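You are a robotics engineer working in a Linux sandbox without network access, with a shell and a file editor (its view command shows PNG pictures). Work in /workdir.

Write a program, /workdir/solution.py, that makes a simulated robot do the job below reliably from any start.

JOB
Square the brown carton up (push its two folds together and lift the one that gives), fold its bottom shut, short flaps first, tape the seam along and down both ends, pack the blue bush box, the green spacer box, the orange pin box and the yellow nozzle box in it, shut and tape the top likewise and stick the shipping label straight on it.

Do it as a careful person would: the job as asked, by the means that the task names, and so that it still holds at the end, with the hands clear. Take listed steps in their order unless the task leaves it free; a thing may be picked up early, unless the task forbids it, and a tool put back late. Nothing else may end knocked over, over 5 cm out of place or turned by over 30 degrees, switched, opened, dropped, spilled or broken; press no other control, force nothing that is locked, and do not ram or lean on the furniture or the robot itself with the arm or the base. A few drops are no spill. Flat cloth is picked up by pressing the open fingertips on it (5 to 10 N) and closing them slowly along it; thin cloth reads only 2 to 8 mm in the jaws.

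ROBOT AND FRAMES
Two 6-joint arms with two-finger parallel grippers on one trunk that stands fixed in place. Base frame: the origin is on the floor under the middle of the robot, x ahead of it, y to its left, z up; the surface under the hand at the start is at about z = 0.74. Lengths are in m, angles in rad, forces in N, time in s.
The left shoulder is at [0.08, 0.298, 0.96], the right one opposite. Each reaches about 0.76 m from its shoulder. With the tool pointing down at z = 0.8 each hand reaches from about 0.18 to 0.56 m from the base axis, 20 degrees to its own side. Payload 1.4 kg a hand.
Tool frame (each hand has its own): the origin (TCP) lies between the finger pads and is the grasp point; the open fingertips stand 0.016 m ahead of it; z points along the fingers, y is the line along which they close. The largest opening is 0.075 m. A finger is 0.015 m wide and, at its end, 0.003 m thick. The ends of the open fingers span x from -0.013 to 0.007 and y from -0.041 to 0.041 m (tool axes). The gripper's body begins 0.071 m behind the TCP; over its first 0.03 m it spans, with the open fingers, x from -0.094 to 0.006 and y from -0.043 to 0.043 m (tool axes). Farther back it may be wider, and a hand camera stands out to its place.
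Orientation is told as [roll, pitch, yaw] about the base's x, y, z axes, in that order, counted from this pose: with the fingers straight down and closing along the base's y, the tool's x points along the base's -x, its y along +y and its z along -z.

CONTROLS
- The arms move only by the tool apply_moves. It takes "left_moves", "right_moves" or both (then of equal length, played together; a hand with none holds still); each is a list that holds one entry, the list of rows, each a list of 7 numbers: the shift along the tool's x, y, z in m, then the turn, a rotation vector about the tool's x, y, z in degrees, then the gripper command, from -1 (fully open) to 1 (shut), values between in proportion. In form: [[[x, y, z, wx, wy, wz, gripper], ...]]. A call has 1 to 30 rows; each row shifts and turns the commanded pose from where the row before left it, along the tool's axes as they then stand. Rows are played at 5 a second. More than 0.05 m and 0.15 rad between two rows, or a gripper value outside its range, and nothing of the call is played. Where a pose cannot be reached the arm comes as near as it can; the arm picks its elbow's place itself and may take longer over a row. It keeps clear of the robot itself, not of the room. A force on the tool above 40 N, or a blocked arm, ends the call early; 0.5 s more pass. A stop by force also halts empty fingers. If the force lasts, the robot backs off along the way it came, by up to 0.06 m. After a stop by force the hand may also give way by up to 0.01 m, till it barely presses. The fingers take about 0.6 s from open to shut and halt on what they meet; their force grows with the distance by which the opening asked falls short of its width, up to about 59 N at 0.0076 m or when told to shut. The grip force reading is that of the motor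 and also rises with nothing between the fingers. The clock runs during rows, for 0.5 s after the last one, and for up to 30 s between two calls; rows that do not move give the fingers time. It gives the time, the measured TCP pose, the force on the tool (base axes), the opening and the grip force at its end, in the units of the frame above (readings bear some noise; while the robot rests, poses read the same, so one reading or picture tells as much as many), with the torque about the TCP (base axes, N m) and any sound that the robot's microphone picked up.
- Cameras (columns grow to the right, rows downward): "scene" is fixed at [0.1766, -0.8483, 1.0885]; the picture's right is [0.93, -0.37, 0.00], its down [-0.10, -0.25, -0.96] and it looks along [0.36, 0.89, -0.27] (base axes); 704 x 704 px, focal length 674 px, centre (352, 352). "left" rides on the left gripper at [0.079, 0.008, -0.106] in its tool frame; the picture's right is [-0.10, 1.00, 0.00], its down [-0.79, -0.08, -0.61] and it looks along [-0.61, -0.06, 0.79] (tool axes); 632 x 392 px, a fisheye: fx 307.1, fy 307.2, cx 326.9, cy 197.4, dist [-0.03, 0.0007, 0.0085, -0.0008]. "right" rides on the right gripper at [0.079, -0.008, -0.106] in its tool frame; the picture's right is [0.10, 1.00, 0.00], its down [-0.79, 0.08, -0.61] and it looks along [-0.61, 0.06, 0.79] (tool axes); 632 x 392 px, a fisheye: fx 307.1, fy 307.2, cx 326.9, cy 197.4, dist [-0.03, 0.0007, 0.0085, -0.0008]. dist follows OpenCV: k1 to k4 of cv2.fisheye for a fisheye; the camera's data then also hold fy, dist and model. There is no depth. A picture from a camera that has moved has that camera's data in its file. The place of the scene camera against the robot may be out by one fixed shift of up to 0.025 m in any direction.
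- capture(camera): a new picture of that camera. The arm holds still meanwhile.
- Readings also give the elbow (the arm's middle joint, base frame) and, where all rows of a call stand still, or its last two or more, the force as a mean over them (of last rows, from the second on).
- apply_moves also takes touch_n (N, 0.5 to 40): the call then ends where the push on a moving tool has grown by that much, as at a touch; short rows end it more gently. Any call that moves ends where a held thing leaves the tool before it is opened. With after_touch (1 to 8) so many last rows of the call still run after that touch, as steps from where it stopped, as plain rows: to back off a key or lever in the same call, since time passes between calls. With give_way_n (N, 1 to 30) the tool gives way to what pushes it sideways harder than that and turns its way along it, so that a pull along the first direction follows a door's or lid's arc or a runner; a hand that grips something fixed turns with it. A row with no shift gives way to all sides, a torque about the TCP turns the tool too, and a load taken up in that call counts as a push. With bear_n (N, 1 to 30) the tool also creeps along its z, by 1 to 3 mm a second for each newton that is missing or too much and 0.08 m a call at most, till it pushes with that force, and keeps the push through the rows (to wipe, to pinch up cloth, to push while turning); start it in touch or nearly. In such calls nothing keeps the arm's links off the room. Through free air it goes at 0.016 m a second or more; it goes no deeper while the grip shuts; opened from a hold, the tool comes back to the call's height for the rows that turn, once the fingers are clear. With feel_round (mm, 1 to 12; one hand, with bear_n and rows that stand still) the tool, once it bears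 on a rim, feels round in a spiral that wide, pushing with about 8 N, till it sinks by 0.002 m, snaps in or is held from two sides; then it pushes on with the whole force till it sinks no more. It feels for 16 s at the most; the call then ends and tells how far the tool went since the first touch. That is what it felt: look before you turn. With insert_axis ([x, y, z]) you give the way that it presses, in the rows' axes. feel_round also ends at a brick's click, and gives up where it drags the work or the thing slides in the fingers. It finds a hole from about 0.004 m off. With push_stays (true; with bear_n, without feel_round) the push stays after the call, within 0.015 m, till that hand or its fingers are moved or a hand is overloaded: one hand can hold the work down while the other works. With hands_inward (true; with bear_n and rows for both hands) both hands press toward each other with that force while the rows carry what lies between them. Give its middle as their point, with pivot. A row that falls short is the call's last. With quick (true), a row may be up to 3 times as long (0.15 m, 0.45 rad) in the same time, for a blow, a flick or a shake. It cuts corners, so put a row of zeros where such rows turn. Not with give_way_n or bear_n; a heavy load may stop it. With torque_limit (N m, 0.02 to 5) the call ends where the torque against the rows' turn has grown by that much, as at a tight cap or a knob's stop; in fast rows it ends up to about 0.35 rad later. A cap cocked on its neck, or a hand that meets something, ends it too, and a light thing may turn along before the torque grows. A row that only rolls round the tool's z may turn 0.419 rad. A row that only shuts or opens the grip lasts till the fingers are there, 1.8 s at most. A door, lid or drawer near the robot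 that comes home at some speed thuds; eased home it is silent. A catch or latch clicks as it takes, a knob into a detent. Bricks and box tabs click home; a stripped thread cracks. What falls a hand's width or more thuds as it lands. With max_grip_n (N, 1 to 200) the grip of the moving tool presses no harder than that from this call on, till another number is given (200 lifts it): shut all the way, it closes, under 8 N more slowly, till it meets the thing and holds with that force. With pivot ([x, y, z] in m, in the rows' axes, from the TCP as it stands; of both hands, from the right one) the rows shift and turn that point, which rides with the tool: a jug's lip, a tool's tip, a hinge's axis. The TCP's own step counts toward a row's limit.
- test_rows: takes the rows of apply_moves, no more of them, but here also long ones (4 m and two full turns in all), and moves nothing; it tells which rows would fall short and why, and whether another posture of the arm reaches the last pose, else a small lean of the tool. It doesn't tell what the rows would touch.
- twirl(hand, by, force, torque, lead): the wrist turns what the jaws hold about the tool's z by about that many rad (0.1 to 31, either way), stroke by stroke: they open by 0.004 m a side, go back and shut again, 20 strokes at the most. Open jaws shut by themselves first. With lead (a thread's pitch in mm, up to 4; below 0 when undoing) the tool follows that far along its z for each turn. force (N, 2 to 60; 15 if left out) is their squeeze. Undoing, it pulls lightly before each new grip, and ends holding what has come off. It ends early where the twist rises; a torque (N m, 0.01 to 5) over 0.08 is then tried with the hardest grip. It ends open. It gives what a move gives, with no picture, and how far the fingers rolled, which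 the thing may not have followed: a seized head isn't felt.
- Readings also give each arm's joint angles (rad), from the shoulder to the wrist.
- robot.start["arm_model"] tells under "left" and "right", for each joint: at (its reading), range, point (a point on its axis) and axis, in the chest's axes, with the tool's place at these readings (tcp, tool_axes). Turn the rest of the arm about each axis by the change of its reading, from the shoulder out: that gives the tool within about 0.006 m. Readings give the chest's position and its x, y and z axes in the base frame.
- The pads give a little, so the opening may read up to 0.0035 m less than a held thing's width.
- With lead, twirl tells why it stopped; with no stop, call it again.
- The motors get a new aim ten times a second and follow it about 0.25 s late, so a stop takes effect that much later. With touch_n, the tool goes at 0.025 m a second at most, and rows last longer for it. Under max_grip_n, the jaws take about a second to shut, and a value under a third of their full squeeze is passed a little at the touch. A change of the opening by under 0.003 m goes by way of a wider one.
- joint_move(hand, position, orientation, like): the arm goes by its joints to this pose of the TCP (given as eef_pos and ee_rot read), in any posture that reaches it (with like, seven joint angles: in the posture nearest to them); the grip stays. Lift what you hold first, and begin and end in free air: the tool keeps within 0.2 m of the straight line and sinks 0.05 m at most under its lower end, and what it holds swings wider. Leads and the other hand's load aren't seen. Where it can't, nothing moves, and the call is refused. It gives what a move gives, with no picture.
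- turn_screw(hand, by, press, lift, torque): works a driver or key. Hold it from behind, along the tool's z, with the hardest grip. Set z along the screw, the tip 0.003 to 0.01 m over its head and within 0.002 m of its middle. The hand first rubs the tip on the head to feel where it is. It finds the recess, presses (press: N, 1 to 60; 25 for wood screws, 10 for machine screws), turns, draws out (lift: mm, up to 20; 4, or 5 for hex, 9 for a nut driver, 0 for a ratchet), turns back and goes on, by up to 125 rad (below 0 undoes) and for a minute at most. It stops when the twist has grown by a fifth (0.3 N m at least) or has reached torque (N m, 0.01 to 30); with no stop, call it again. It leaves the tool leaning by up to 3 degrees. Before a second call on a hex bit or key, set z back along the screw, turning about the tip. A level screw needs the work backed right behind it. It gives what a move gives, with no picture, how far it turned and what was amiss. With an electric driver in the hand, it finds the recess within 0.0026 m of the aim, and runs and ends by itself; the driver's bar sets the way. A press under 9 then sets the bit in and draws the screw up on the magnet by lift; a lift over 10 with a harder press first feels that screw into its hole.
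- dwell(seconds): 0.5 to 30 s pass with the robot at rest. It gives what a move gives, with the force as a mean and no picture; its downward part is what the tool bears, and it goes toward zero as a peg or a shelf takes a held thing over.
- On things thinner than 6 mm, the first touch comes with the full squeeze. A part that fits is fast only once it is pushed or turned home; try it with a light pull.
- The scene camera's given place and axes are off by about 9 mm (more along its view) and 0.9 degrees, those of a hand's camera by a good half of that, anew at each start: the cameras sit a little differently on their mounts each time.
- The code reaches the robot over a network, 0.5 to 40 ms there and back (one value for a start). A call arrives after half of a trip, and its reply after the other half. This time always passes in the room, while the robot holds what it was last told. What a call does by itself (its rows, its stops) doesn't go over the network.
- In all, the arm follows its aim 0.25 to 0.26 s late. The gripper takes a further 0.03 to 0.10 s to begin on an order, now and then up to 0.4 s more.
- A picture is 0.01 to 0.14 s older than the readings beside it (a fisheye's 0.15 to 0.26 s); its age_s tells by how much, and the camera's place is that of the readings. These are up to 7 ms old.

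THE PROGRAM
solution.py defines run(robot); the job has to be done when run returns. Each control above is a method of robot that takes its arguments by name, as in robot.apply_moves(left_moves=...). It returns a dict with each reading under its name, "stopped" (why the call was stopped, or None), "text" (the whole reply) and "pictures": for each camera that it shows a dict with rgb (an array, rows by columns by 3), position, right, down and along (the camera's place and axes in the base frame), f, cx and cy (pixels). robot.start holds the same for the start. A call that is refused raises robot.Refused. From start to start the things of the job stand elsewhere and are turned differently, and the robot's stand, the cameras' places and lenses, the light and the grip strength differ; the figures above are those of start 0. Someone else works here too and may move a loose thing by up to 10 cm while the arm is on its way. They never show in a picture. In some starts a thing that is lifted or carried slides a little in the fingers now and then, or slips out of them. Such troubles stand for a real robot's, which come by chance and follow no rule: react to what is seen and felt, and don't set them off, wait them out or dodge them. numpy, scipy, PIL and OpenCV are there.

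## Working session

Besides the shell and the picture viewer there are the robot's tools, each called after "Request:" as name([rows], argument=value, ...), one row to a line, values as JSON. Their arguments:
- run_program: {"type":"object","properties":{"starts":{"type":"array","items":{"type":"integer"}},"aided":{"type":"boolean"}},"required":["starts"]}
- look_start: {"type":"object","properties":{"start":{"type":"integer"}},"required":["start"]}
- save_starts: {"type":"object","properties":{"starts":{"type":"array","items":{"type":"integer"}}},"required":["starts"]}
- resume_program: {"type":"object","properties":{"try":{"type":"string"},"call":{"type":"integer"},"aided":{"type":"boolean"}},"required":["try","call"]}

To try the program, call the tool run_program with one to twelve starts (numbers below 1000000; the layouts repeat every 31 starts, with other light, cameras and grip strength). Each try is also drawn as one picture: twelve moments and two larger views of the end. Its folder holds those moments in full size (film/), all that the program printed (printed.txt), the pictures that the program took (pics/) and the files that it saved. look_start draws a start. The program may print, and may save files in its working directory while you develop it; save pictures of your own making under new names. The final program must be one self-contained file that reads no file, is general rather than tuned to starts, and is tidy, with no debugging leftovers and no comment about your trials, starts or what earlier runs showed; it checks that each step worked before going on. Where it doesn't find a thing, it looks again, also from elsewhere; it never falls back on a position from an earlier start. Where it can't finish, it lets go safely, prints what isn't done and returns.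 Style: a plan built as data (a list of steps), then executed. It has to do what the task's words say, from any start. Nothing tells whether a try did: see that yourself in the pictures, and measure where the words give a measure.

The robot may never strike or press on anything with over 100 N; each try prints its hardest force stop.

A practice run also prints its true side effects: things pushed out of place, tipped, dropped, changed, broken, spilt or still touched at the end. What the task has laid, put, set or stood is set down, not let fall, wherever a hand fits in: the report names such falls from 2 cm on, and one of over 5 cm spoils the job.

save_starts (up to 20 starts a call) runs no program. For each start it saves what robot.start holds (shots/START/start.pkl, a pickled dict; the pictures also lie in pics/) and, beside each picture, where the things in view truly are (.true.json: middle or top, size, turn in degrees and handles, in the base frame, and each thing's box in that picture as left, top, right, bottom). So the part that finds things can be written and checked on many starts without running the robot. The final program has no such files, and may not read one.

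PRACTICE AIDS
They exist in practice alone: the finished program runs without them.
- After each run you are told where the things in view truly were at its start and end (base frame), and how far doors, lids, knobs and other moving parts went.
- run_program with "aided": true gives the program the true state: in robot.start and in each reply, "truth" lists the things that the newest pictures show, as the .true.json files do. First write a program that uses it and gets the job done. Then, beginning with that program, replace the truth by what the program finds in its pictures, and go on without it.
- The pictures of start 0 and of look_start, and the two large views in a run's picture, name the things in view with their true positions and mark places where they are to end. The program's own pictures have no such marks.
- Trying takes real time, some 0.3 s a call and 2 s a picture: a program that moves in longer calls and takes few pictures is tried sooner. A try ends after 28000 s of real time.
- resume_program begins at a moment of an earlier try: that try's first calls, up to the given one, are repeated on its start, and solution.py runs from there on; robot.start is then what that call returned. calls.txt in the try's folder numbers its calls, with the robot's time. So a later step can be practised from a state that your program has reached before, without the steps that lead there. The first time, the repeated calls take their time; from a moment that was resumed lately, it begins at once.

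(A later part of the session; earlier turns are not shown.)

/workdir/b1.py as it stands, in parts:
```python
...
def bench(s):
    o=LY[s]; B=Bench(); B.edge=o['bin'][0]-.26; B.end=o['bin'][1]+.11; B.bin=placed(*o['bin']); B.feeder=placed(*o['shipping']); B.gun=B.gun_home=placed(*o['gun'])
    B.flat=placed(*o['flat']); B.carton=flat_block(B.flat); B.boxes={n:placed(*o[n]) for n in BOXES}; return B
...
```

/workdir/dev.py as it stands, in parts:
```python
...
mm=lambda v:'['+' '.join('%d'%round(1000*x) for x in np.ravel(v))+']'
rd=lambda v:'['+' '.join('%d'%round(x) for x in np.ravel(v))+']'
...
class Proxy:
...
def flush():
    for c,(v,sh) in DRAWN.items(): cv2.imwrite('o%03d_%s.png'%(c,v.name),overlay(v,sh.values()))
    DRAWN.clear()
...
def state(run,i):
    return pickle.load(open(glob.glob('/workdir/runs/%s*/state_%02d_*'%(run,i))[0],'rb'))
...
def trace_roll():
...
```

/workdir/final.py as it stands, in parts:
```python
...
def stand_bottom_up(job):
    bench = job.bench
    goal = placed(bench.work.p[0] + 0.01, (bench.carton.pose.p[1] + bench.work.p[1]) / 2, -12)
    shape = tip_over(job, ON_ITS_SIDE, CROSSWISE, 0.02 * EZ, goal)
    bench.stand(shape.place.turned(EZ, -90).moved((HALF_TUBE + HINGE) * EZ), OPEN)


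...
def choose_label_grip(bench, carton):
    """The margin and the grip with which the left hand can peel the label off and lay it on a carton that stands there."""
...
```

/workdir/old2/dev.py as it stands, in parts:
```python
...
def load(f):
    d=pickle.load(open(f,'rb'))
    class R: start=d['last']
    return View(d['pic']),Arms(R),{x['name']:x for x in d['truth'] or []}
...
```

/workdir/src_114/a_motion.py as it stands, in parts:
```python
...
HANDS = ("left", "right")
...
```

View /workdir/m.png

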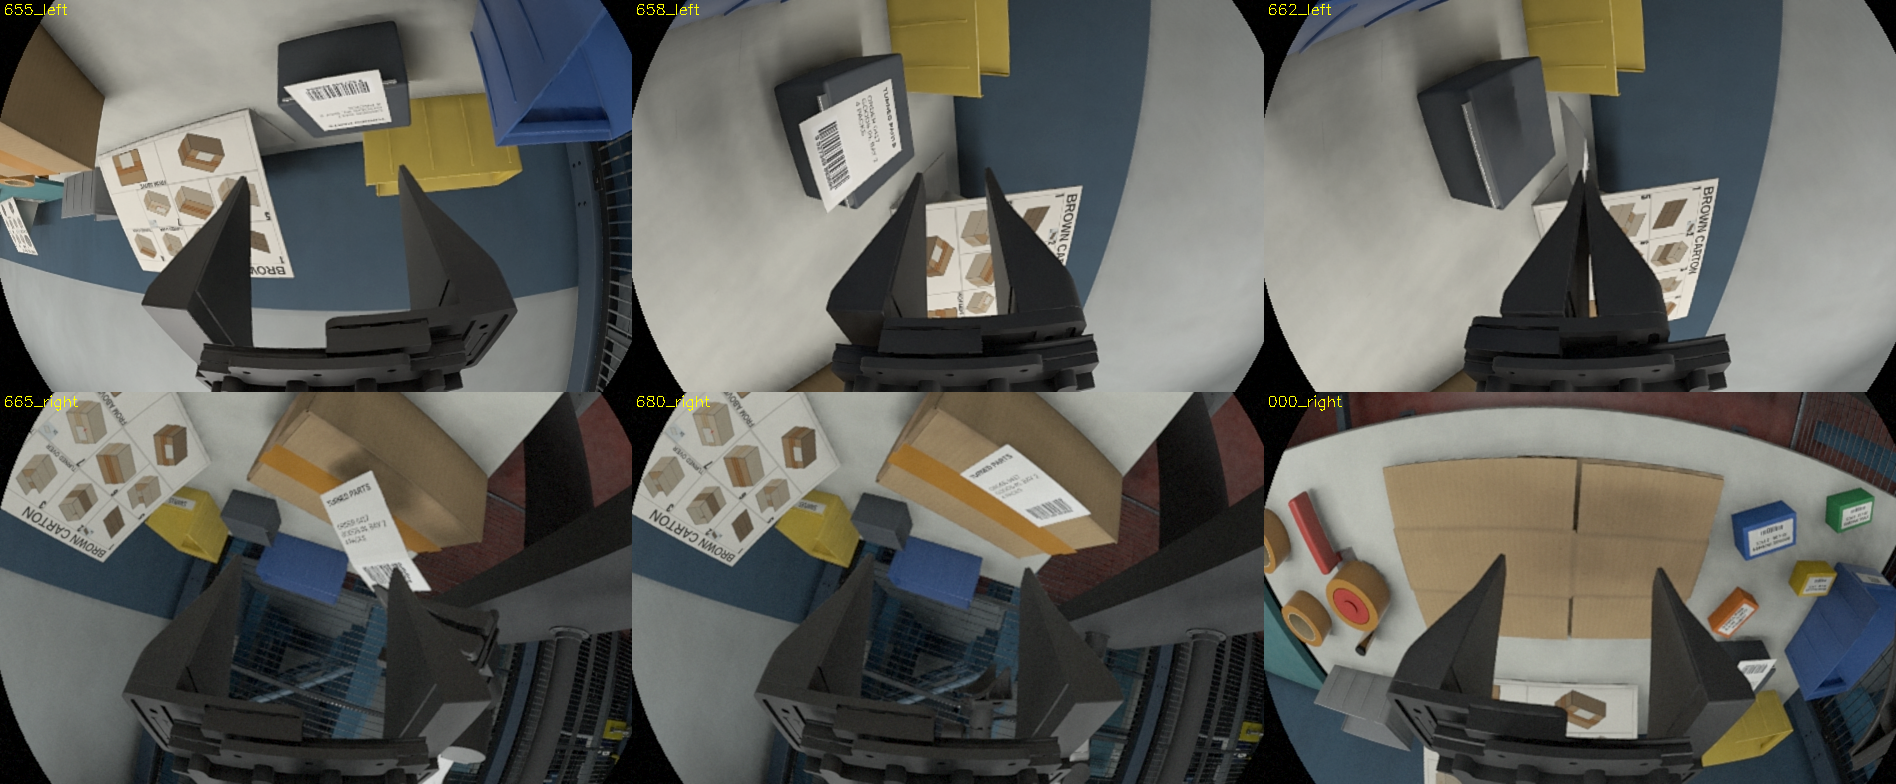

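View /workdir/z.png

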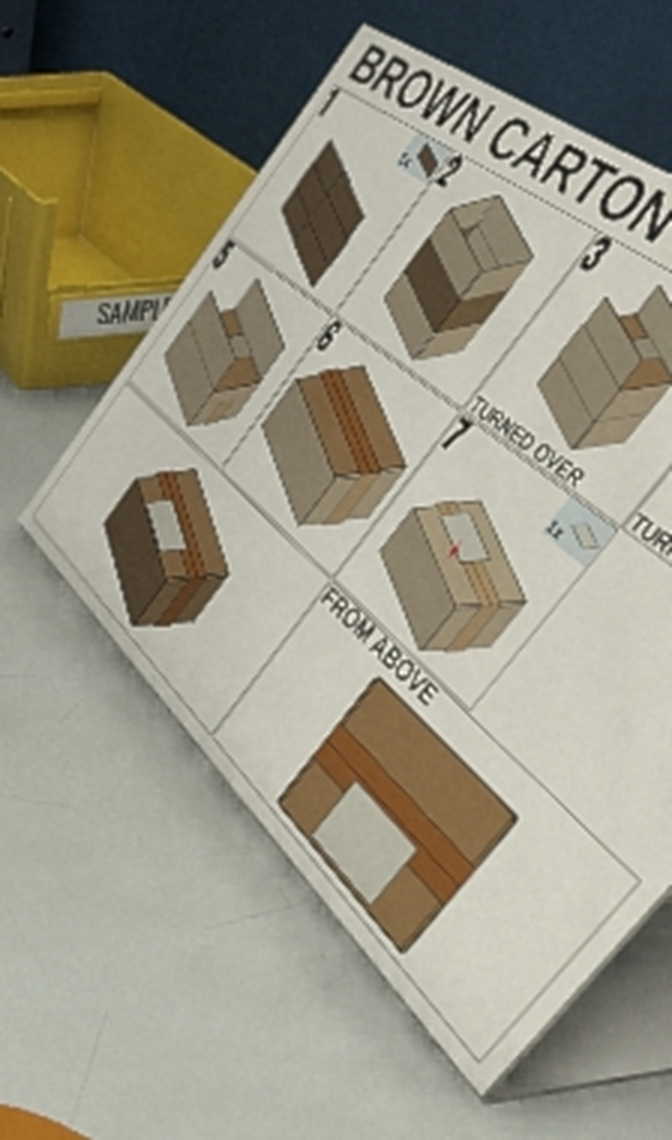

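Request:
run_program(starts=[1013,1016,1018,1023], aided=true)

```text
start 1013: the program ran to its end; ended at 155 s after 81 calls; force stops 0; side effects: none; picture: runs/116_start1013/film.png
truly, at the start (base frame, m): brown carton middle [0.4, -0.145, 0.742], turned -90.0 degrees; blue bush box middle [0.305, 0.043, 0.759], turned -76.0 degrees; brown carton inside top [0.355, -0.145, 0.828], turned -90.0 degrees; green spacer box middle [0.255, 0.235, 0.757], turned -19.0 degrees; orange pin box middle [0.463, 0.059, 0.755], turned 89.0 degrees; yellow nozzle box middle [0.406, 0.18, 0.758], turned -146.0 degrees; shipping label middle [0.57, 0.105, 0.815], turned -90.0 degrees; brown carton left bottom flap middle [0.31, -0.11, 0.749], turned to 0.0 degrees (shut 90.0, open 0.0); brown carton front bottom flap middle [0.306, -0.145, 0.742], turned to 0.0 degrees (shut 90.0, open 0.0); brown carton left wall middle [0.4, -0.11, 0.749], turned to 2.0 degrees (shut 90.0, open 0.0); brown carton back bottom flap middle [0.306, -0.315, 0.752], turned to 0.0 degrees (shut 90.0, open 0.0); notes bin middle [0.47, 0.315, 0.802], turned -90.0 degrees; brown carton back wall middle [0.4, -0.315, 0.752], turned to 178.0 degrees (shut 90.0, open 0.0); brown carton left top flap middle [0.49, -0.11, 0.749], turned to 0.0 degrees (shut 90.0, open 0.0); brown carton right bottom flap middle [0.31, -0.35, 0.745], turned to -0.0 degrees (shut 90.0, open 0.0); brown carton front top flap middle [0.494, -0.145, 0.742], turned to 0.0 degrees (shut 90.0, open 0.0)
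truly, at the end (base frame, m): brown carton middle [0.333, -0.127, 0.876], turned -99.0 degrees; blue bush box middle [0.307, 0.16, 0.759], turned -67.0 degrees; green spacer box middle [0.255, 0.235, 0.757], turned -19.0 degrees; orange pin box middle [0.463, 0.059, 0.755], turned 89.0 degrees; yellow nozzle box middle [0.406, 0.18, 0.758], turned -146.0 degrees; shipping label middle [0.57, 0.105, 0.815], turned -90.0 degrees; brown carton left bottom flap middle [0.438, -0.027, 0.966], turned to -0.0 degrees (shut 90.0, open 0.0); brown carton front bottom flap middle [0.334, -0.127, 0.97], turned to 0.8 degrees (shut 90.0, open 0.0); brown carton right bottom flap middle [0.397, -0.268, 0.966], turned to 0.1 degrees (shut 90.0, open 0.0); brown carton left wall middle [0.438, -0.027, 0.876], turned to 85.9 degrees (shut 90.0, open 0.0); brown carton back bottom flap middle [0.502, -0.168, 0.97], turned to 0.0 degrees (shut 90.0, open 0.0); brown carton right wall middle [0.397, -0.268, 0.876], turned to 85.9 degrees (shut 90.0, open 0.0); brown carton left top flap middle [0.438, -0.027, 0.787], turned to 0.0 degrees (shut 90.0, open 0.0); label feeder middle [0.596, 0.105, 0.777], turned -90.0 degrees; brown carton back wall middle [0.502, -0.168, 0.876], turned to 94.1 degrees (shut 90.0, open 0.0); brown carton front top flap middle [0.333, -0.127, 0.783], turned to 0.2 degrees (shut 90.0, open 0.0)
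truly, parts that move: brown carton left bottom flap turns from 90 (shut) to 0 (open) degrees: 0 at the start, 0 to 0 on the way, -0 at the end; brown carton front bottom flap turns from 90 (shut) to 0 (open) degrees: 0 at the start, 0 to 0.8 on the way, 0.8 at the end; brown carton left wall turns from 90 (shut) to 0 (open) degrees: 2 at the start, 2 to 135 on the way, 85.9 at the end; brown carton back bottom flap turns from 90 (shut) to 0 (open) degrees: 0 at the start, 0 to 0 on the way, 0 at the end; brown carton back wall turns from 90 (shut) to 0 (open) degrees: 178 at the start, 45 to 178 on the way, 94.1 at the end; brown carton left top flap turns from 90 (shut) to 0 (open) degrees: 0 at the start, 0 to 0 on the way, 0 at the end; brown carton right bottom flap turns from 90 (shut) to 0 (open) degrees: -0 at the start, -0 to 0.1 on the way, 0.1 at the end; brown carton front top flap turns from 90 (shut) to 0 (open) degrees: 0 at the start, 0 to 0.2 on the way, 0.2 at the end
0#21 1#33 2#62 3#81

start 1016: the program ran to its end; ended at 229 s after 114 calls; force stops 0; side effects: none; picture: runs/116_start1016/film.png
truly, at the start (base frame, m): brown carton middle [0.501, -0.229, 0.742], turned -68.0 degrees; blue bush box middle [0.439, 0.017, 0.759], turned 77.0 degrees; brown carton inside top [0.46, -0.245, 0.828], turned -68.0 degrees; green spacer box middle [0.442, 0.179, 0.757], turned 103.0 degrees; orange pin box middle [0.72, -0.058, 0.755], turned -64.0 degrees; yellow nozzle box middle [0.561, -0.009, 0.758], turned -81.0 degrees; shipping label middle [0.744, 0.086, 0.815], turned -119.0 degrees; brown carton left bottom flap middle [0.405, -0.229, 0.749], turned to 0.0 degrees (shut 90.0, open 0.0); brown carton front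 bottom flap middle [0.414, -0.263, 0.742], turned to 0.0 degrees (shut 90.0, open 0.0); brown carton left wall middle [0.488, -0.196, 0.749], turned to 2.0 degrees (shut 90.0, open 0.0); brown carton back bottom flap middle [0.477, -0.421, 0.752], turned to 0.0 degrees (shut 90.0, open 0.0); brown carton left top flap middle [0.572, -0.163, 0.749], turned to 0.0 degrees (shut 90.0, open 0.0); brown carton right bottom flap middle [0.494, -0.452, 0.745], turned to -0.0 degrees (shut 90.0, open 0.0); brown carton back wall middle [0.564, -0.386, 0.752], turned to 178.0 degrees (shut 90.0, open 0.0); notes bin middle [0.62, 0.265, 0.802], turned -90.0 degrees; brown carton front top flap middle [0.588, -0.194, 0.742], turned to 0.0 degrees (shut 90.0, open 0.0)
truly, at the end (base frame, m): brown carton middle [0.396, -0.108, 0.876], turned -114.0 degrees; blue bush box middle [0.414, 0.335, 0.759], turned 90.0 degrees; green spacer box middle [0.443, 0.186, 0.757], turned 102.0 degrees; orange pin box middle [0.471, 0.114, 0.755], turned -91.0 degrees; yellow nozzle box middle [0.414, 0.261, 0.758], turned -90.0 degrees; shipping label middle [0.744, 0.086, 0.815], turned -119.0 degrees; brown carton right bottom flap middle [0.428, -0.252, 0.966], turned to 0.0 degrees (shut 90.0, open 0.0); brown carton front bottom flap middle [0.396, -0.108, 0.97], turned to 0.1 degrees (shut 90.0, open 0.0); brown carton left bottom flap middle [0.526, -0.028, 0.966], turned to 0.1 degrees (shut 90.0, open 0.0); brown carton left wall middle [0.526, -0.028, 0.876], turned to 92.0 degrees (shut 90.0, open 0.0); brown carton right wall middle [0.428, -0.252, 0.876], turned to 92.0 degrees (shut 90.0, open 0.0); brown carton back bottom flap middle [0.558, -0.172, 0.97], turned to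 0.0 degrees (shut 90.0, open 0.0); brown carton left top flap middle [0.526, -0.028, 0.787], turned to 0.0 degrees (shut 90.0, open 0.0); brown carton right top flap middle [0.428, -0.252, 0.787], turned to -0.0 degrees (shut 90.0, open 0.0); brown carton back wall middle [0.558, -0.172, 0.876], turned to 88.0 degrees (shut 90.0, open 0.0); brown carton front top flap middle [0.397, -0.108, 0.783], turned to 0.5 degrees (shut 90.0, open 0.0)
truly, parts that move: brown carton left bottom flap turns from 90 (shut) to 0 (open) degrees: 0 at the start, 0 to 0.3 on the way, 0.1 at the end; brown carton front bottom flap turns from 90 (shut) to 0 (open) degrees: 0 at the start, 0 to 0.1 on the way, 0.1 at the end; brown carton left wall turns from 90 (shut) to 0 (open) degrees: 2 at the start, 2 to 135 on the way, 92 at the end; brown carton back bottom flap turns from 90 (shut) to 0 (open) degrees: 0 at the start, 0 to 0 on the way, 0 at the end; brown carton left top flap turns from 90 (shut) to 0 (open) degrees: 0 at the start, 0 to 0 on the way, 0 at the end; brown carton right bottom flap turns from 90 (shut) to 0 (open) degrees: -0 at the start, -0 to -0 on the way, 0 at the end; brown carton back wall turns from 90 (shut) to 0 (open) degrees: 178 at the start, 45 to 178 on the way, 88 at the end; brown carton front top flap turns from 90 (shut) to 0 (open) degrees: 0 at the start, 0 to 0.5 on the way, 0.5 at the end
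0#21 1#66 2#95 3#114

start 1018: the program ran to its end; ended at 207 s after 103 calls; force stops 0; side effects: none; picture: runs/116_start1018/film.png
truly, at the start (base frame, m): brown carton middle [0.48, -0.205, 0.742], turned -75.0 degrees; blue bush box middle [0.457, 0.002, 0.759], turned 176.0 degrees; brown carton inside top [0.437, -0.217, 0.828], turned -75.0 degrees; green spacer box middle [0.43, 0.169, 0.757], turned -56.0 degrees; orange pin box middle [0.633, -0.02, 0.755], turned 93.0 degrees; yellow nozzle box middle [0.604, 0.108, 0.758], turned 130.0 degrees; shipping label middle [0.746, 0.049, 0.815], turned -97.0 degrees; brown carton left bottom flap middle [0.384, -0.194, 0.749], turned to 0.0 degrees (shut 90.0, open 0.0); brown carton front bottom flap middle [0.389, -0.229, 0.742], turned to 0.0 degrees (shut 90.0, open 0.0); brown carton left wall middle [0.471, -0.171, 0.749], turned to 2.0 degrees (shut 90.0, open 0.0); brown carton left top flap middle [0.558, -0.148, 0.749], turned to 0.0 degrees (shut 90.0, open 0.0); brown carton back bottom flap middle [0.433, -0.394, 0.752], turned to 0.0 degrees (shut 90.0, open 0.0); brown carton front top flap middle [0.57, -0.181, 0.742], turned to 0.0 degrees (shut 90.0, open 0.0); brown carton back wall middle [0.524, -0.369, 0.752], turned to 178.0 degrees (shut 90.0, open 0.0); brown carton right bottom flap middle [0.446, -0.426, 0.745], turned to -0.0 degrees (shut 90.0, open 0.0); brown carton right wall middle [0.533, -0.403, 0.745], turned to 2.0 degrees (shut 90.0, open 0.0)
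truly, at the end (base frame, m): brown carton middle [0.392, -0.123, 0.876], turned -111.0 degrees; blue bush box middle [0.415, 0.337, 0.759], turned -90.0 degrees; green spacer box middle [0.43, 0.169, 0.757], turned -56.0 degrees; orange pin box middle [0.408, 0.263, 0.755], turned 89.0 degrees; yellow nozzle box middle [0.514, 0.124, 0.758], turned 90.0 degrees; shipping label middle [0.746, 0.049, 0.815], turned -97.0 degrees; brown carton front bottom flap middle [0.392, -0.123, 0.97], turned to 0.6 degrees (shut 90.0, open 0.0); brown carton right bottom flap middle [0.428, -0.269, 0.966], turned to 0.0 degrees (shut 90.0, open 0.0); brown carton left bottom flap middle [0.516, -0.042, 0.966], turned to 0.1 degrees (shut 90.0, open 0.0); brown carton left wall middle [0.516, -0.042, 0.876], turned to 88.7 degrees (shut 90.0, open 0.0); brown carton right wall middle [0.428, -0.269, 0.876], turned to 88.7 degrees (shut 90.0, open 0.0); brown carton back bottom flap middle [0.553, -0.188, 0.97], turned to 0.0 degrees (shut 90.0, open 0.0); brown carton left top flap middle [0.516, -0.042, 0.787], turned to 0.0 degrees (shut 90.0, open 0.0); brown carton back wall middle [0.553, -0.188, 0.876], turned to 91.3 degrees (shut 90.0, open 0.0); brown carton right top flap middle [0.428, -0.269, 0.787], turned to -0.0 degrees (shut 90.0, open 0.0); brown carton front top flap middle [0.392, -0.123, 0.783], turned to 0.5 degrees (shut 90.0, open 0.0)
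truly, parts that move: brown carton left bottom flap turns from 90 (shut) to 0 (open) degrees: 0 at the start, 0 to 0.4 on the way, 0.1 at the end; brown carton front bottom flap turns from 90 (shut) to 0 (open) degrees: 0 at the start, 0 to 0.7 on the way, 0.6 at the end; brown carton left wall turns from 90 (shut) to 0 (open) degrees: 2 at the start, 2 to 135 on the way, 88.7 at the end; brown carton left top flap turns from 90 (shut) to 0 (open) degrees: 0 at the start, 0 to 0 on the way, 0 at the end; brown carton back bottom flap turns from 90 (shut) to 0 (open) degrees: 0 at the start, 0 to 0 on the way, 0 at the end; brown carton front top flap turns from 90 (shut) to 0 (open) degrees: 0 at the start, 0 to 0.5 on the way, 0.5 at the end; brown carton back wall turns from 90 (shut) to 0 (open) degrees: 178 at the start, 45 to 178 on the way, 91.3 at the end; brown carton right bottom flap turns from 90 (shut) to 0 (open) degrees: -0 at the start, -0 to -0 on the way, 0 at the end
0#21 1#55 2#84 3#103

start 1023: the program ran to its end; ended at 166 s after 83 calls; force stops 0; side effects: none; picture: runs/116_start1023/film.png
truly, at the start (base frame, m): brown carton middle [0.45, -0.045, 0.742], turned -90.0 degrees; blue bush box middle [0.367, 0.144, 0.759], turned -154.0 degrees; brown carton inside top [0.405, -0.045, 0.828], turned -90.0 degrees; green spacer box middle [0.307, 0.296, 0.757], turned -155.0 degrees; orange pin box middle [0.516, 0.154, 0.755], turned 67.0 degrees; yellow nozzle box middle [0.435, 0.281, 0.758], turned -174.0 degrees; shipping label middle [0.62, 0.205, 0.815], turned -90.0 degrees; brown carton front bottom flap middle [0.356, -0.045, 0.742], turned to 0.0 degrees (shut 90.0, open 0.0); brown carton left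 bottom flap middle [0.36, -0.01, 0.749], turned to 0.0 degrees (shut 90.0, open 0.0); brown carton back bottom flap middle [0.356, -0.215, 0.752], turned to 0.0 degrees (shut 90.0, open 0.0); brown carton left wall middle [0.45, -0.01, 0.749], turned to 2.0 degrees (shut 90.0, open 0.0); brown carton right bottom flap middle [0.36, -0.25, 0.745], turned to -0.0 degrees (shut 90.0, open 0.0); brown carton back wall middle [0.45, -0.215, 0.752], turned to 178.0 degrees (shut 90.0, open 0.0); brown carton right wall middle [0.45, -0.25, 0.745], turned to 2.0 degrees (shut 90.0, open 0.0); brown carton left top flap middle [0.54, -0.01, 0.749], turned to 0.0 degrees (shut 90.0, open 0.0); brown carton front top flap middle [0.544, -0.045, 0.742], turned to 0.0 degrees (shut 90.0, open 0.0)
truly, at the end (base frame, m): brown carton middle [0.338, -0.08, 0.876], turned -101.0 degrees; blue bush box middle [0.317, 0.478, 0.759], turned -90.0 degrees; green spacer box middle [0.307, 0.296, 0.757], turned -155.0 degrees; orange pin box middle [0.516, 0.154, 0.755], turned 67.0 degrees; yellow nozzle box middle [0.435, 0.281, 0.758], turned -174.0 degrees; brown carton left bottom flap middle [0.446, 0.021, 0.966], turned to 0.0 degrees (shut 90.0, open 0.0); brown carton front bottom flap middle [0.338, -0.08, 0.97], turned to 0.4 degrees (shut 90.0, open 0.0); brown carton left wall middle [0.446, 0.021, 0.876], turned to 88.4 degrees (shut 90.0, open 0.0); brown carton right bottom flap middle [0.399, -0.219, 0.966], turned to 0.0 degrees (shut 90.0, open 0.0); brown carton left top flap middle [0.446, 0.021, 0.787], turned to 0.0 degrees (shut 90.0, open 0.0); brown carton right wall middle [0.399, -0.219, 0.876], turned to 88.4 degrees (shut 90.0, open 0.0); brown carton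 back bottom flap middle [0.507, -0.118, 0.97], turned to -0.0 degrees (shut 90.0, open 0.0); brown carton back wall middle [0.507, -0.118, 0.876], turned to 91.6 degrees (shut 90.0, open 0.0); brown carton front top flap middle [0.338, -0.08, 0.783], turned to 0.9 degrees (shut 90.0, open 0.0); brown carton right top flap middle [0.399, -0.219, 0.787], turned to -0.1 degrees (shut 90.0, open 0.0); brown carton back top flap middle [0.507, -0.118, 0.783], turned to 0.0 degrees (shut 90.0, open 0.0)
truly, parts that move: brown carton front bottom flap turns from 90 (shut) to 0 (open) degrees: 0 at the start, 0 to 0.4 on the way, 0.4 at the end; brown carton left bottom flap turns from 90 (shut) to 0 (open) degrees: 0 at the start, 0 to 0 on the way, 0 at the end; brown carton back bottom flap turns from 90 (shut) to 0 (open) degrees: 0 at the start, 0 to 0 on the way, -0 at the end; brown carton left wall turns from 90 (shut) to 0 (open) degrees: 2 at the start, 2 to 135 on the way, 88.4 at the end; brown carton right bottom flap turns from 90 (shut) to 0 (open) degrees: -0 at the start, -0 to -0 on the way, 0 at the end; brown carton back wall turns from 90 (shut) to 0 (open) degrees: 178 at the start, 45 to 178 on the way, 91.6 at the end; brown carton right wall turns from 90 (shut) to 0 (open) degrees: 2 at the start, 2 to 135 on the way, 88.4 at the end; brown carton left top flap turns from 90 (shut) to 0 (open) degrees: 0 at the start, 0 to 0 on the way, 0 at the end
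0#21 1#33 2#63 3#83
```

```bash
cd /workdir && cat > solution.py <<'E'
import sys; sys.path.insert(0,'/workdir')
import dev
from dev import *
def run(robot):
    R=dev.R=Proxy(robot)
    job,i,R.n,T=state('116_start1013',3); job.arms.robot=R; job.arms.last=robot.start; R.job=job
    job.arms.unsure=set(HANDS)
    print({k:type(v).__name__ for k,v in vars(job.arms).items()})
    trace_roll()
    try: stand_bottom_up(job)
    except Failed as e: print(e)
    flush()
E
sed -n '/^class Arms/,$p' src/a_motion.py; for d in runs/114_* runs/110_*; do echo $d $(grep -o "DONE.*" $d/printed.txt | cut -d']' -f2,4 | cut -c1-24) $(grep -A400 "^== 16" $d/log.txt | grep "fit white" | awk 'NF>8' | awk '{a=$(NF-1); if(a>=b){b=a;l=$0}} END{print l}'); done
```

```text
class Arms:
    """Turns true tool poses into the rows that the robot plays, allowing for the joints' offsets."""

    def __init__(self, robot):
        self.robot = robot
        self.last = robot.start
        self.offsets = {h: np.zeros(6) for h in HANDS}
        self.sent = {h: self.reading(h) for h in HANDS}
        self.gap = {h: self.width(h) for h in HANDS}
        self.heard, self.unsure = "", set()

    def reading(self, hand):
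        R = Rotation.from_euler("xyz", self.last[hand + "_ee_rot"]).as_matrix()
        return Pose(self.last[hand + "_eef_pos"], R @ DOWN)

    def corrected(self, hand, pose):
        return arm_pose(hand, arm_posture(hand, pose)[0] + self.offsets[hand])

    def pose(self, hand):
        return self.corrected(hand, self.reading(hand))

    def aim(self, hand):
        return self.corrected(hand, self.sent[hand])

    def width(self, hand):
        return self.last[hand + "_gripper_width"]

    def force(self, hand):
        return np.array(self.last.get(hand + "_mean force", self.last[hand + "_contact_force"]))

    def play(self, legs, speed=0.2, spin=40.0, **options):
        """Each leg names a pose and/or a gap ("left_gap") per hand, and may set speed, spin or rows.

        Returns why the move ended early, or None."""
        hands = [h for h in HANDS if any(h in leg or h + "_gap" in leg for leg in legs)]
        at, gap = {h: self.aim(h) for h in hands}, dict(self.gap)
        track = []
        for leg in legs:
            count = leg.get("rows", 1)
            for h in hands:
                far, angle = at[h].apart(leg.get(h, at[h]))
                count = max(count, far / min(0.046, leg.get("speed", speed) / 5),
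                            angle / min(0.14, np.radians(leg.get("spin", spin)) / 5))
                gap[h] = leg.get(h + "_gap", gap[h])
            for share in np.linspace(0, 1, int(np.ceil(count - 1e-6)) + 1)[1:]:
                poses = {h: arm_pose(h, reachable_angles(h, at[h].toward(leg.get(h, at[h]), share), self.offsets[h]))
                         for h in hands}
                before = track[-1][0] if track else self.sent
                parts = 1 + int(max(np.max(before[h].apart(poses[h]) / vec(0.0495, 0.149)) for h in hands))
                track += [({h: before[h].toward(poses[h], (i + 1) / parts) for h in hands}, dict(gap))
                          for i in range(parts)]
            at = {h: leg.get(h, at[h]) for h in hands}
        self.heard = ""
        for first in range(0, len(track), 30):
            rows, sent = {h: [] for h in hands}, dict(self.sent)
            for poses, gaps in track[first:first + 30]:
                for h in hands:
                    step = sent[h].inv() @ poses[h]
                    grip = float(np.clip(1 - 2 * gaps[h] / OPENING, -1, 1))
                    rows[h].append([*step.p.tolist(), *np.degrees(rotvec(step.R)).tolist(), grip])
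                    sent[h], self.gap[h] = poses[h], gaps[h]
            still = {h: self.reading(h) for h in HANDS if h not in hands}
            self.last = self.robot.apply_moves(**{h + "_moves": [rows[h]] for h in hands}, **options)
            self.sent = sent
            self.heard += " ".join(line for line in self.last["text"].splitlines() if "heard" in line)
            if self.last["stopped"]:
                return self.after_stop(still)
            if "out of reach" in self.last["text"]:
                self.sent.update({h: self.reading(h) for h in hands})
                self.unsure.update(hands)
                return "out of reach"
        return None

    def after_stop(self, still):
        """A stop leaves both hands aiming where they stood, so a still one that was pressing on something presses anew."""
        reason = self.last["stopped"]
        pressing = {h: self.aim(h) for h, stood in still.items() if stood.apart(self.sent[h])[0] > 0.008}
        self.sent, self.unsure = {h: still.get(h, self.reading(h)) for h in HANDS}, set(HANDS)
        if pressing:
            self.play([pressing], speed=0.08)
        self.last = {**self.last, "stopped": reason}
        return reason

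    def settle(self, hand):
        """After a stop a hand's aim is known only roughly, till it hangs free and empty as now."""
        if hand in self.unsure:
            self.unsure.remove(hand)
            goal = self.aim(hand)
            if self.lag(hand, goal) > 0.003:
                self.sent[hand] = self.reading(hand)
                self.go(hand, goal)

    def go(self, hand, *poses, gap=None, **options):
        legs = [{hand: pose} for pose in poses]
        if gap is not None:
            legs[0][hand + "_gap"] = gap
        return self.play(legs, **options)

    def lag(self, hand, pose):
        return np.linalg.norm(self.pose(hand) @ TIP - pose @ TIP)

    def follow(self, legs, force=9.0, **options):
        """Play the legs one by one, each time aiming further by what the arms gave way, up to about `force`."""
        most = force * vec(0.5, 0.6, 0.4, 0.24, 0.18, 0.1) / STIFFNESS
        for leg in legs:
            further = {}
            for h in set(HANDS) & set(leg):
                give = arm_posture(h, self.aim(h))[0] - arm_posture(h, self.pose(h))[0]
                give[3] += np.sum((give - np.clip(give, -most, most))[1:3])
                further[h] = arm_pose(h, reachable_angles(h, leg[h]) + np.clip(0.9 * give, -most, most))
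            trouble = self.play([{**leg, **further}], **options)
            if trouble or any(self.lag(h, leg[h]) > 0.025 for h in further):
                return trouble or "held up"
        return None

    def bear(self, hand, pose, force):
        """Press with a force on a surface that lies about where the pose has the fingertips."""
        self.go(hand, pose, loaded(hand, pose, 0.6 * force), speed=0.08)
        met = pose.moved(unit(force) * (unit(force) @ (self.pose(hand) @ TIP - pose @ TIP)))
        self.go(hand, loaded(hand, met, force), speed=0.08)
        return met

    def swing(self, *goals, **options):
        """Free move through the given legs along straight lines in joint space."""
        at, legs = {h: arm_posture(h, self.aim(h))[0] for h in HANDS}, []
        for goal in goals:
            ends = {h: reachable_angles(h, goal[h]) for h in HANDS if h in goal}
            count = 1 + int(max(np.abs(q - at[h]).max() for h, q in ends.items()) / 0.1)
            legs += [{**goal, **{h: arm_pose(h, at[h] + (q - at[h]) * (i + 1) / count) for h, q in ends.items()}}
                     for i in range(count)]
            at.update(ends)
        return self.play(legs, speed=0.3, spin=42.0, **options)
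runs/114_start1006 [7 -29 5] y0.4 t0 [0.84 fit white [6 5] [0.487, -0.002, 2.785, 39.391] a0.79 n70
runs/114_start177 [4 -29 5] y-1.4 t0 [0.8 fit white [-3 8] [-0.776, -0.003, 1.9, 38.685] a0.81 n70
runs/114_start2000 [3 -38 5] y-1.1 t0 [0.8 fit white [4 4] [0.128, -0.006, 2.073, 39.223] a0.79 n80
runs/114_start2001 [-3 -31 5] y-1.2 t0 [0. fit white [-3 6] [0.477, -0.002, 2.031, 41.633] a0.90 n72
runs/114_start2005 [1 -33 5] y-2.6 t0 [0.8 fit white [5 7] [-0.404, -0.006, 3.135, 39.5] a0.74 n72
runs/114_start2007 [2 -36 5] y-0.5 t0 [0.8 fit white [-1 -2] [-0.998, -0.007, 1.677, 38.655] a0.73 n76
runs/114_start2008 [10 -30 5] y1.4 t0 [0.8 fit white [11 -10] [-1.071, -0.008, 1.056, 42.637] a0.86 n71
runs/114_start2009 [3 -29 5] y-2.4 t0 [0.8 fit white [1 6] [0.286, -0.004, 3.349, 39.126] a0.78 n62
runs/114_start2010 [-3 -34 5] y0.4 t0 [0.8 fit white [-3 -1] [-1.153, -0.003, 2.023, 39.46] a0.79 n70
runs/114_start2011 [-3 -36 5] y-0.4 t0 [0. fit white [-1 3] [-1.253, -0.004, 1.576, 40.403] a0.75 n66
runs/114_start2012 [3 -33 5] y1.2 t0 [0.84 fit white [-2 -6] [-0.435, -0.005, 2.612, 40.101] a0.61 n74
runs/114_start2014 [3 -42 5] y0.4 t0 [0.84 fit white [-2 -4] [-1.014, -0.007, 1.471, 40.621] a0.74 n72
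runs/110_start1006
runs/110_start1009 [-2 -34 5] y-1.4 t0 [0. fit white [0 0] [-0.04, -0.005, 1.634, 42.381] a0.87 n71
runs/110_start1040 [0 -33 5] y-1.1 t0 [0.8 fit white [2 4] [0.449, -0.004, 1.474, 42.102] a0.86 n78
runs/110_start174 [1 -33 5] y-0.5 t0 [0.8 fit white [1 -6] [0.617, -0.003, 2.129, 40.328] a0.74 n57
runs/110_start177
runs/110_start185 [-3 -38 5] y-0.2 t0 [0. fit white [-1 -6] [0.031, -0.004, 1.111, 40.745] a0.75 n76
runs/110_start2000 [2 -37 5] y-0.8 t0 [0.8 fit white [2 7] [-0.4, -0.006, 1.791, 39.355] a0.80 n77
runs/110_start2001 [-1 -32 5] y-1.0 t0 [0. fit white [-7 4] [0.669, 0.001, 1.943, 41.539] a0.90 n68
runs/110_start2002 [4 -34 5] y-0.6 t0 [0.8 fit white [8 -5] [-0.647, -0.002, 1.36, 41.352] a0.86 n73
runs/110_start2003 [0 -28 5] y-0.7 t0 [0.8 fit white [0 0] [0.56, -0.002, 2.555, 39.601] a0.72 n48
```

```bash
cd /workdir && python3 - <<'E'
import glob,pickle,sys
sys.path.insert(0,'.')
from dev import *
for d in sorted(glob.glob('runs/114_*')+glob.glob('runs/110_*')+glob.glob('runs/10[2-9]_*')):
    fs=sorted(glob.glob(d+'/state_18*'))
    if not fs: continue
    job,i,n,T=pickle.load(open(fs[0],'rb'))
    c=T['brown carton']; l=T['shipping label']; a=np.radians(c['yaw']-90)
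    off=(vec(*l['centre'])-c['centre'])@vec(np.cos(a),np.sin(a),0)
    K=job.bench.standing
    g=choose_label_grip(job.bench,K)[1]
    print(d[5:],round(off*1000),'wall',mm(K.inv()@vec(*c['centre'])),'grip',mm(g@TIP),rd(100*g.R[:,2]),rd(100*g.R[:,0]))
E
```

```text
102_start126 49 wall [4 -83 -47] grip [-45 0 0] [93 0 -37] [0 100 0]
102_start127 50 wall [-1 -85 -47] grip [-45 0 0] [93 0 -37] [0 100 0]
102_start129 42 wall [2 -81 -47] grip [-45 0 0] [93 0 -37] [0 100 0]
102_start138 44 wall [10 -69 -47] grip [-45 6 0] [89 -26 -39] [24 97 -10]
102_start139 50 wall [-3 -94 -47] grip [-45 0 0] [78 50 -37] [-45 87 21]
102_start148 43 wall [10 -71 -47] grip [-45 -24 0] [78 50 -37] [-45 87 21]
103_start128 44 wall [0 -86 -47] grip [-45 -9 0] [84 39 -38] [-36 92 16]
103_start137 48 wall [-4 -83 -47] grip [-45 0 0] [78 -50 -37] [-45 -87 21]
103_start145 53 wall [-7 -86 -47] grip [-45 0 0] [93 0 -37] [0 100 0]
103_start155 51 wall [3 -83 -47] grip [-45 0 0] [93 0 -37] [0 100 0]
103_start162 34 wall [-1 -75 -47] grip [-45 -6 0] [89 26 -39] [-24 97 10]
103_start164 42 wall [6 -78 -47] grip [-45 0 0] [93 0 -37] [0 100 0]
103_start165 41 wall [0 -81 -47] grip [-45 12 0] [93 0 -37] [0 100 0]
103_start166 39 wall [5 -72 -47] grip [-45 6 0] [89 26 -39] [-24 97 10]
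103_start167 35 wall [2 -73 -47] grip [-45 0 0] [93 0 -37] [0 100 0]
103_start171 45 wall [1 -86 -47] grip [-45 0 0] [93 0 -37] [0 100 0]
103_start172 50 wall [2 -83 -47] grip [-45 0 0] [78 -50 -37] [-45 -87 21]
106_start174 37 wall [8 -68 -47] grip [-45 6 0] [89 -26 -39] [-24 -97 10]
106_start175 46 wall [-2 -83 -47] grip [-45 0 0] [93 0 -37] [0 100 0]
106_start177 51 wall [4 -83 -47] grip [-45 -6 0] [89 26 -39] [-24 97 10]
106_start178 47 wall [2 -77 -47] grip [-45 0 0] [93 0 -37] [0 100 0]
106_start180 49 wall [2 -83 -47] grip [-45 0 0] [93 0 -37] [0 100 0]
106_start181 46 wall [4 -80 -47] grip [-45 0 0] [93 0 -37] [0 -100 0]
106_start182 50 wall [-1 -83 -47] grip [-45 6 0] [89 -26 -39] [-24 -97 10]
106_start183 39 wall [7 -72 -47] grip [-45 0 0] [93 0 -37] [0 100 0]
106_start184 44 wall [2 -80 -47] grip [-45 0 0] [93 0 -37] [0 100 0]
106_start185 40 wall [3 -74 -47] grip [-45 6 0] [89 -26 -39] [24 97 -10]
106_start187 53 wall [0 -74 -47] grip [-45 0 0] [93 0 -37] [0 100 0]
106_start204 46 wall [7 -80 -47] grip [-45 0 0] [78 50 -37] [-45 87 21]
108_start1002 42 wall [-5 -82 -47] grip [-45 12 0] [93 0 -37] [0 -100 0]
108_start1006 43 wall [10 -73 -47] grip [-45 6 0] [89 -26 -39] [24 97 -10]
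108_start1040 49 wall [-2 -83 -47] grip [-45 12 0] [78 -50 -37] [-45 -87 21]
109_start1006 48 wall [6 -74 -47] grip [-45 6 0] [89 -26 -39] [24 97 -10]
109_start1009 49 wall [4 -84 -47] grip [-45 6 0] [89 -26 -39] [-24 -97 10]
109_start1040 48 wall [3 -85 -47] grip [-45 12 0] [78 -50 -37] [-45 -87 21]
109_start177 51 wall [3 -83 -47] grip [-45 6 0] [89 26 -39] [-24 97 10]
109_start182 48 wall [1 -81 -47] grip [-45 6 0] [89 -26 -39] [-24 -97 10]
109_start185 35 wall [3 -76 -47] grip [-45 6 0] [89 -26 -39] [24 97 -10]
110_start1009 47 wall [0 -82 -47] grip [-45 0 0] [78 -50 -37] [-45 -87 21]
110_start1040 50 wall [2 -83 -47] grip [-45 12 0] [78 -50 -37] [-45 -87 21]
110_start174 36 wall [7 -69 -47] grip [-45 6 0] [89 -26 -39] [-24 -97 10]
110_start185 37 wall [2 -75 -47] grip [-45 6 0] [89 -26 -39] [24 97 -10]
110_start2000 52 wall [3 -88 -47] grip [-45 0 0] [93 0 -37] [0 100 0]
110_start2001 47 wall [0 -79 -47] grip [-45 0 0] [78 -50 -37] [-45 -87 21]
110_start2002 46 wall [7 -80 -47] grip [-45 -9 0] [84 39 -38] [-36 92 16]
110_start2003 40 wall [8 -68 -47] grip [-45 6 0] [89 -26 -39] [24 97 -10]
114_start1006 44 wall [8 -74 -47] grip [-45 6 0] [89 -26 -39] [24 97 -10]
114_start177 55 wall [5 -84 -47] grip [-45 6 0] [89 26 -39] [-24 97 10]
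114_start2000 51 wall [3 -89 -47] grip [-45 0 0] [93 0 -37] [0 100 0]
114_start2001 49 wall [1 -80 -47] grip [-45 0 0] [78 -50 -37] [-45 -87 21]
114_start2005 53 wall [0 -86 -47] grip [-45 0 0] [93 0 -37] [0 100 0]
114_start2007 42 wall [0 -77 -47] grip [-45 0 0] [93 0 -37] [0 100 0]
114_start2008 46 wall [9 -75 -47] grip [-45 -15 0] [71 62 -34] [-55 79 27]
114_start2009 51 wall [3 -81 -47] grip [-45 0 0] [93 0 -37] [0 100 0]
114_start2010 45 wall [-1 -79 -47] grip [-45 0 0] [93 0 -37] [0 -100 0]
114_start2011 45 wall [-1 -81 -47] grip [-45 6 0] [89 -26 -39] [-24 -97 10]
114_start2012 39 wall [6 -73 -47] grip [-45 0 0] [93 0 -37] [0 100 0]
114_start2014 36 wall [2 -78 -47] grip [-45 6 0] [89 -26 -39] [24 97 -10]
```

Request:
resume_program(try="115_start1013", call=77, aided=true)

```text
start 1013: the program ran to its end; ended at 246 s after 50 calls; force stops 6, the hardest at 54 N; side effects: none; picture: runs/117_start1013/film.png
truly, at the start (base frame, m): brown carton middle [0.4, -0.145, 0.742], turned -90.0 degrees; blue bush box middle [0.305, 0.043, 0.759], turned -76.0 degrees; brown carton inside top [0.355, -0.145, 0.828], turned -90.0 degrees; green spacer box middle [0.255, 0.235, 0.757], turned -19.0 degrees; orange pin box middle [0.463, 0.059, 0.755], turned 89.0 degrees; yellow nozzle box middle [0.406, 0.18, 0.758], turned -146.0 degrees; shipping label middle [0.57, 0.105, 0.815], turned -90.0 degrees; brown carton left bottom flap middle [0.31, -0.11, 0.749], turned to 0.0 degrees (shut 90.0, open 0.0); brown carton front bottom flap middle [0.306, -0.145, 0.742], turned to 0.0 degrees (shut 90.0, open 0.0); brown carton left wall middle [0.4, -0.11, 0.749], turned to 2.0 degrees (shut 90.0, open 0.0); brown carton back bottom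 flap middle [0.306, -0.315, 0.752], turned to 0.0 degrees (shut 90.0, open 0.0); notes bin middle [0.47, 0.315, 0.802], turned -90.0 degrees; brown carton back wall middle [0.4, -0.315, 0.752], turned to 178.0 degrees (shut 90.0, open 0.0); brown carton left top flap middle [0.49, -0.11, 0.749], turned to 0.0 degrees (shut 90.0, open 0.0); brown carton right bottom flap middle [0.31, -0.35, 0.745], turned to -0.0 degrees (shut 90.0, open 0.0); brown carton front top flap middle [0.494, -0.145, 0.742], turned to 0.0 degrees (shut 90.0, open 0.0)
truly, at the end (base frame, m): brown carton middle [0.441, -0.125, 0.742], turned -103.0 degrees; blue bush box middle [0.307, 0.161, 0.759], turned -66.0 degrees; green spacer box middle [0.255, 0.235, 0.757], turned -19.0 degrees; orange pin box middle [0.463, 0.059, 0.755], turned 89.0 degrees; yellow nozzle box middle [0.406, 0.18, 0.758], turned -146.0 degrees; shipping label middle [0.57, 0.105, 0.815], turned -90.0 degrees; brown carton left wall middle [0.469, -0.001, 0.828], turned to 93.0 degrees (shut 90.0, open 0.0); brown carton left bottom flap middle [0.382, 0.019, 0.828], turned to 0.0 degrees (shut 90.0, open 0.0); brown carton left top flap middle [0.557, -0.023, 0.829], turned to 1.3 degrees (shut 90.0, open 0.0); brown carton back wall middle [0.443, -0.116, 0.915], turned to 87.0 degrees (shut 90.0, open 0.0); brown carton back bottom flap middle [0.352, -0.095, 0.915], turned to 0.0 degrees (shut 90.0, open 0.0); label feeder middle [0.596, 0.105, 0.777], turned -90.0 degrees; brown carton back top flap middle [0.535, -0.137, 0.916], turned to -1.2 degrees (shut 90.0, open 0.0); brown carton right bottom flap middle [0.327, -0.219, 0.828], turned to 0.1 degrees (shut 90.0, open 0.0); brown carton front bottom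 flap middle [0.35, -0.104, 0.742], turned to 1.0 degrees (shut 90.0, open 0.0); brown carton right wall middle [0.415, -0.239, 0.829], turned to 93.0 degrees (shut 90.0, open 0.0)
truly, parts that move: brown carton left bottom flap turns from 90 (shut) to 0 (open) degrees: 0 at the start, 0 to 0 on the way, 0 at the end; brown carton front bottom flap turns from 90 (shut) to 0 (open) degrees: 0 at the start, 0 to 1 on the way, 1 at the end; brown carton left wall turns from 90 (shut) to 0 (open) degrees: 2 at the start, 2 to 135 on the way, 93 at the end; brown carton back bottom flap turns from 90 (shut) to 0 (open) degrees: 0 at the start, 0 to 0 on the way, 0 at the end; brown carton back wall turns from 90 (shut) to 0 (open) degrees: 178 at the start, 45 to 178 on the way, 87 at the end; brown carton left top flap turns from 90 (shut) to 0 (open) degrees: 0 at the start, 0 to 6.2 on the way, 1.3 at the end; brown carton right bottom flap turns from 90 (shut) to 0 (open) degrees: -0 at the start, -0 to 0.1 on the way, 0.1 at the end; brown carton front top flap turns from 90 (shut) to 0 (open) degrees: 0 at the start, 0 to 1.1 on the way, 1.1 at the end
{'robot': 'Proxy', 'last': 'dict', 'offsets': 'dict', 'sent': 'dict', 'gap': 'dict', 'heard': 'str', 'unsure': 'set'}
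  NOTE #67 t157 travel_both:97>travel:78 left hand out of reach, : row 1 (row 1: joint 6 at its end (1 is at the shoulder); short by 0.009 
  NOTE #70 t162 travel_both:97>travel:80 stopped in row 1 (left hand): the force on the tool passed its limit at 48 N (the readings are from after the stop); the
  NOTE #77 t174 tip_over:304>roll:269 stopped in row 2 (left hand): the force on the tool passed its limit at 49 N (the readings are from after the stop); the
  NOTE #100 t221 square_again:218>fold_past_square:208 stopped in row 12 (right hand): the force on the tool passed its limit at 43 N (the readings are from after the stop); t
the left arm is held up on its way
```

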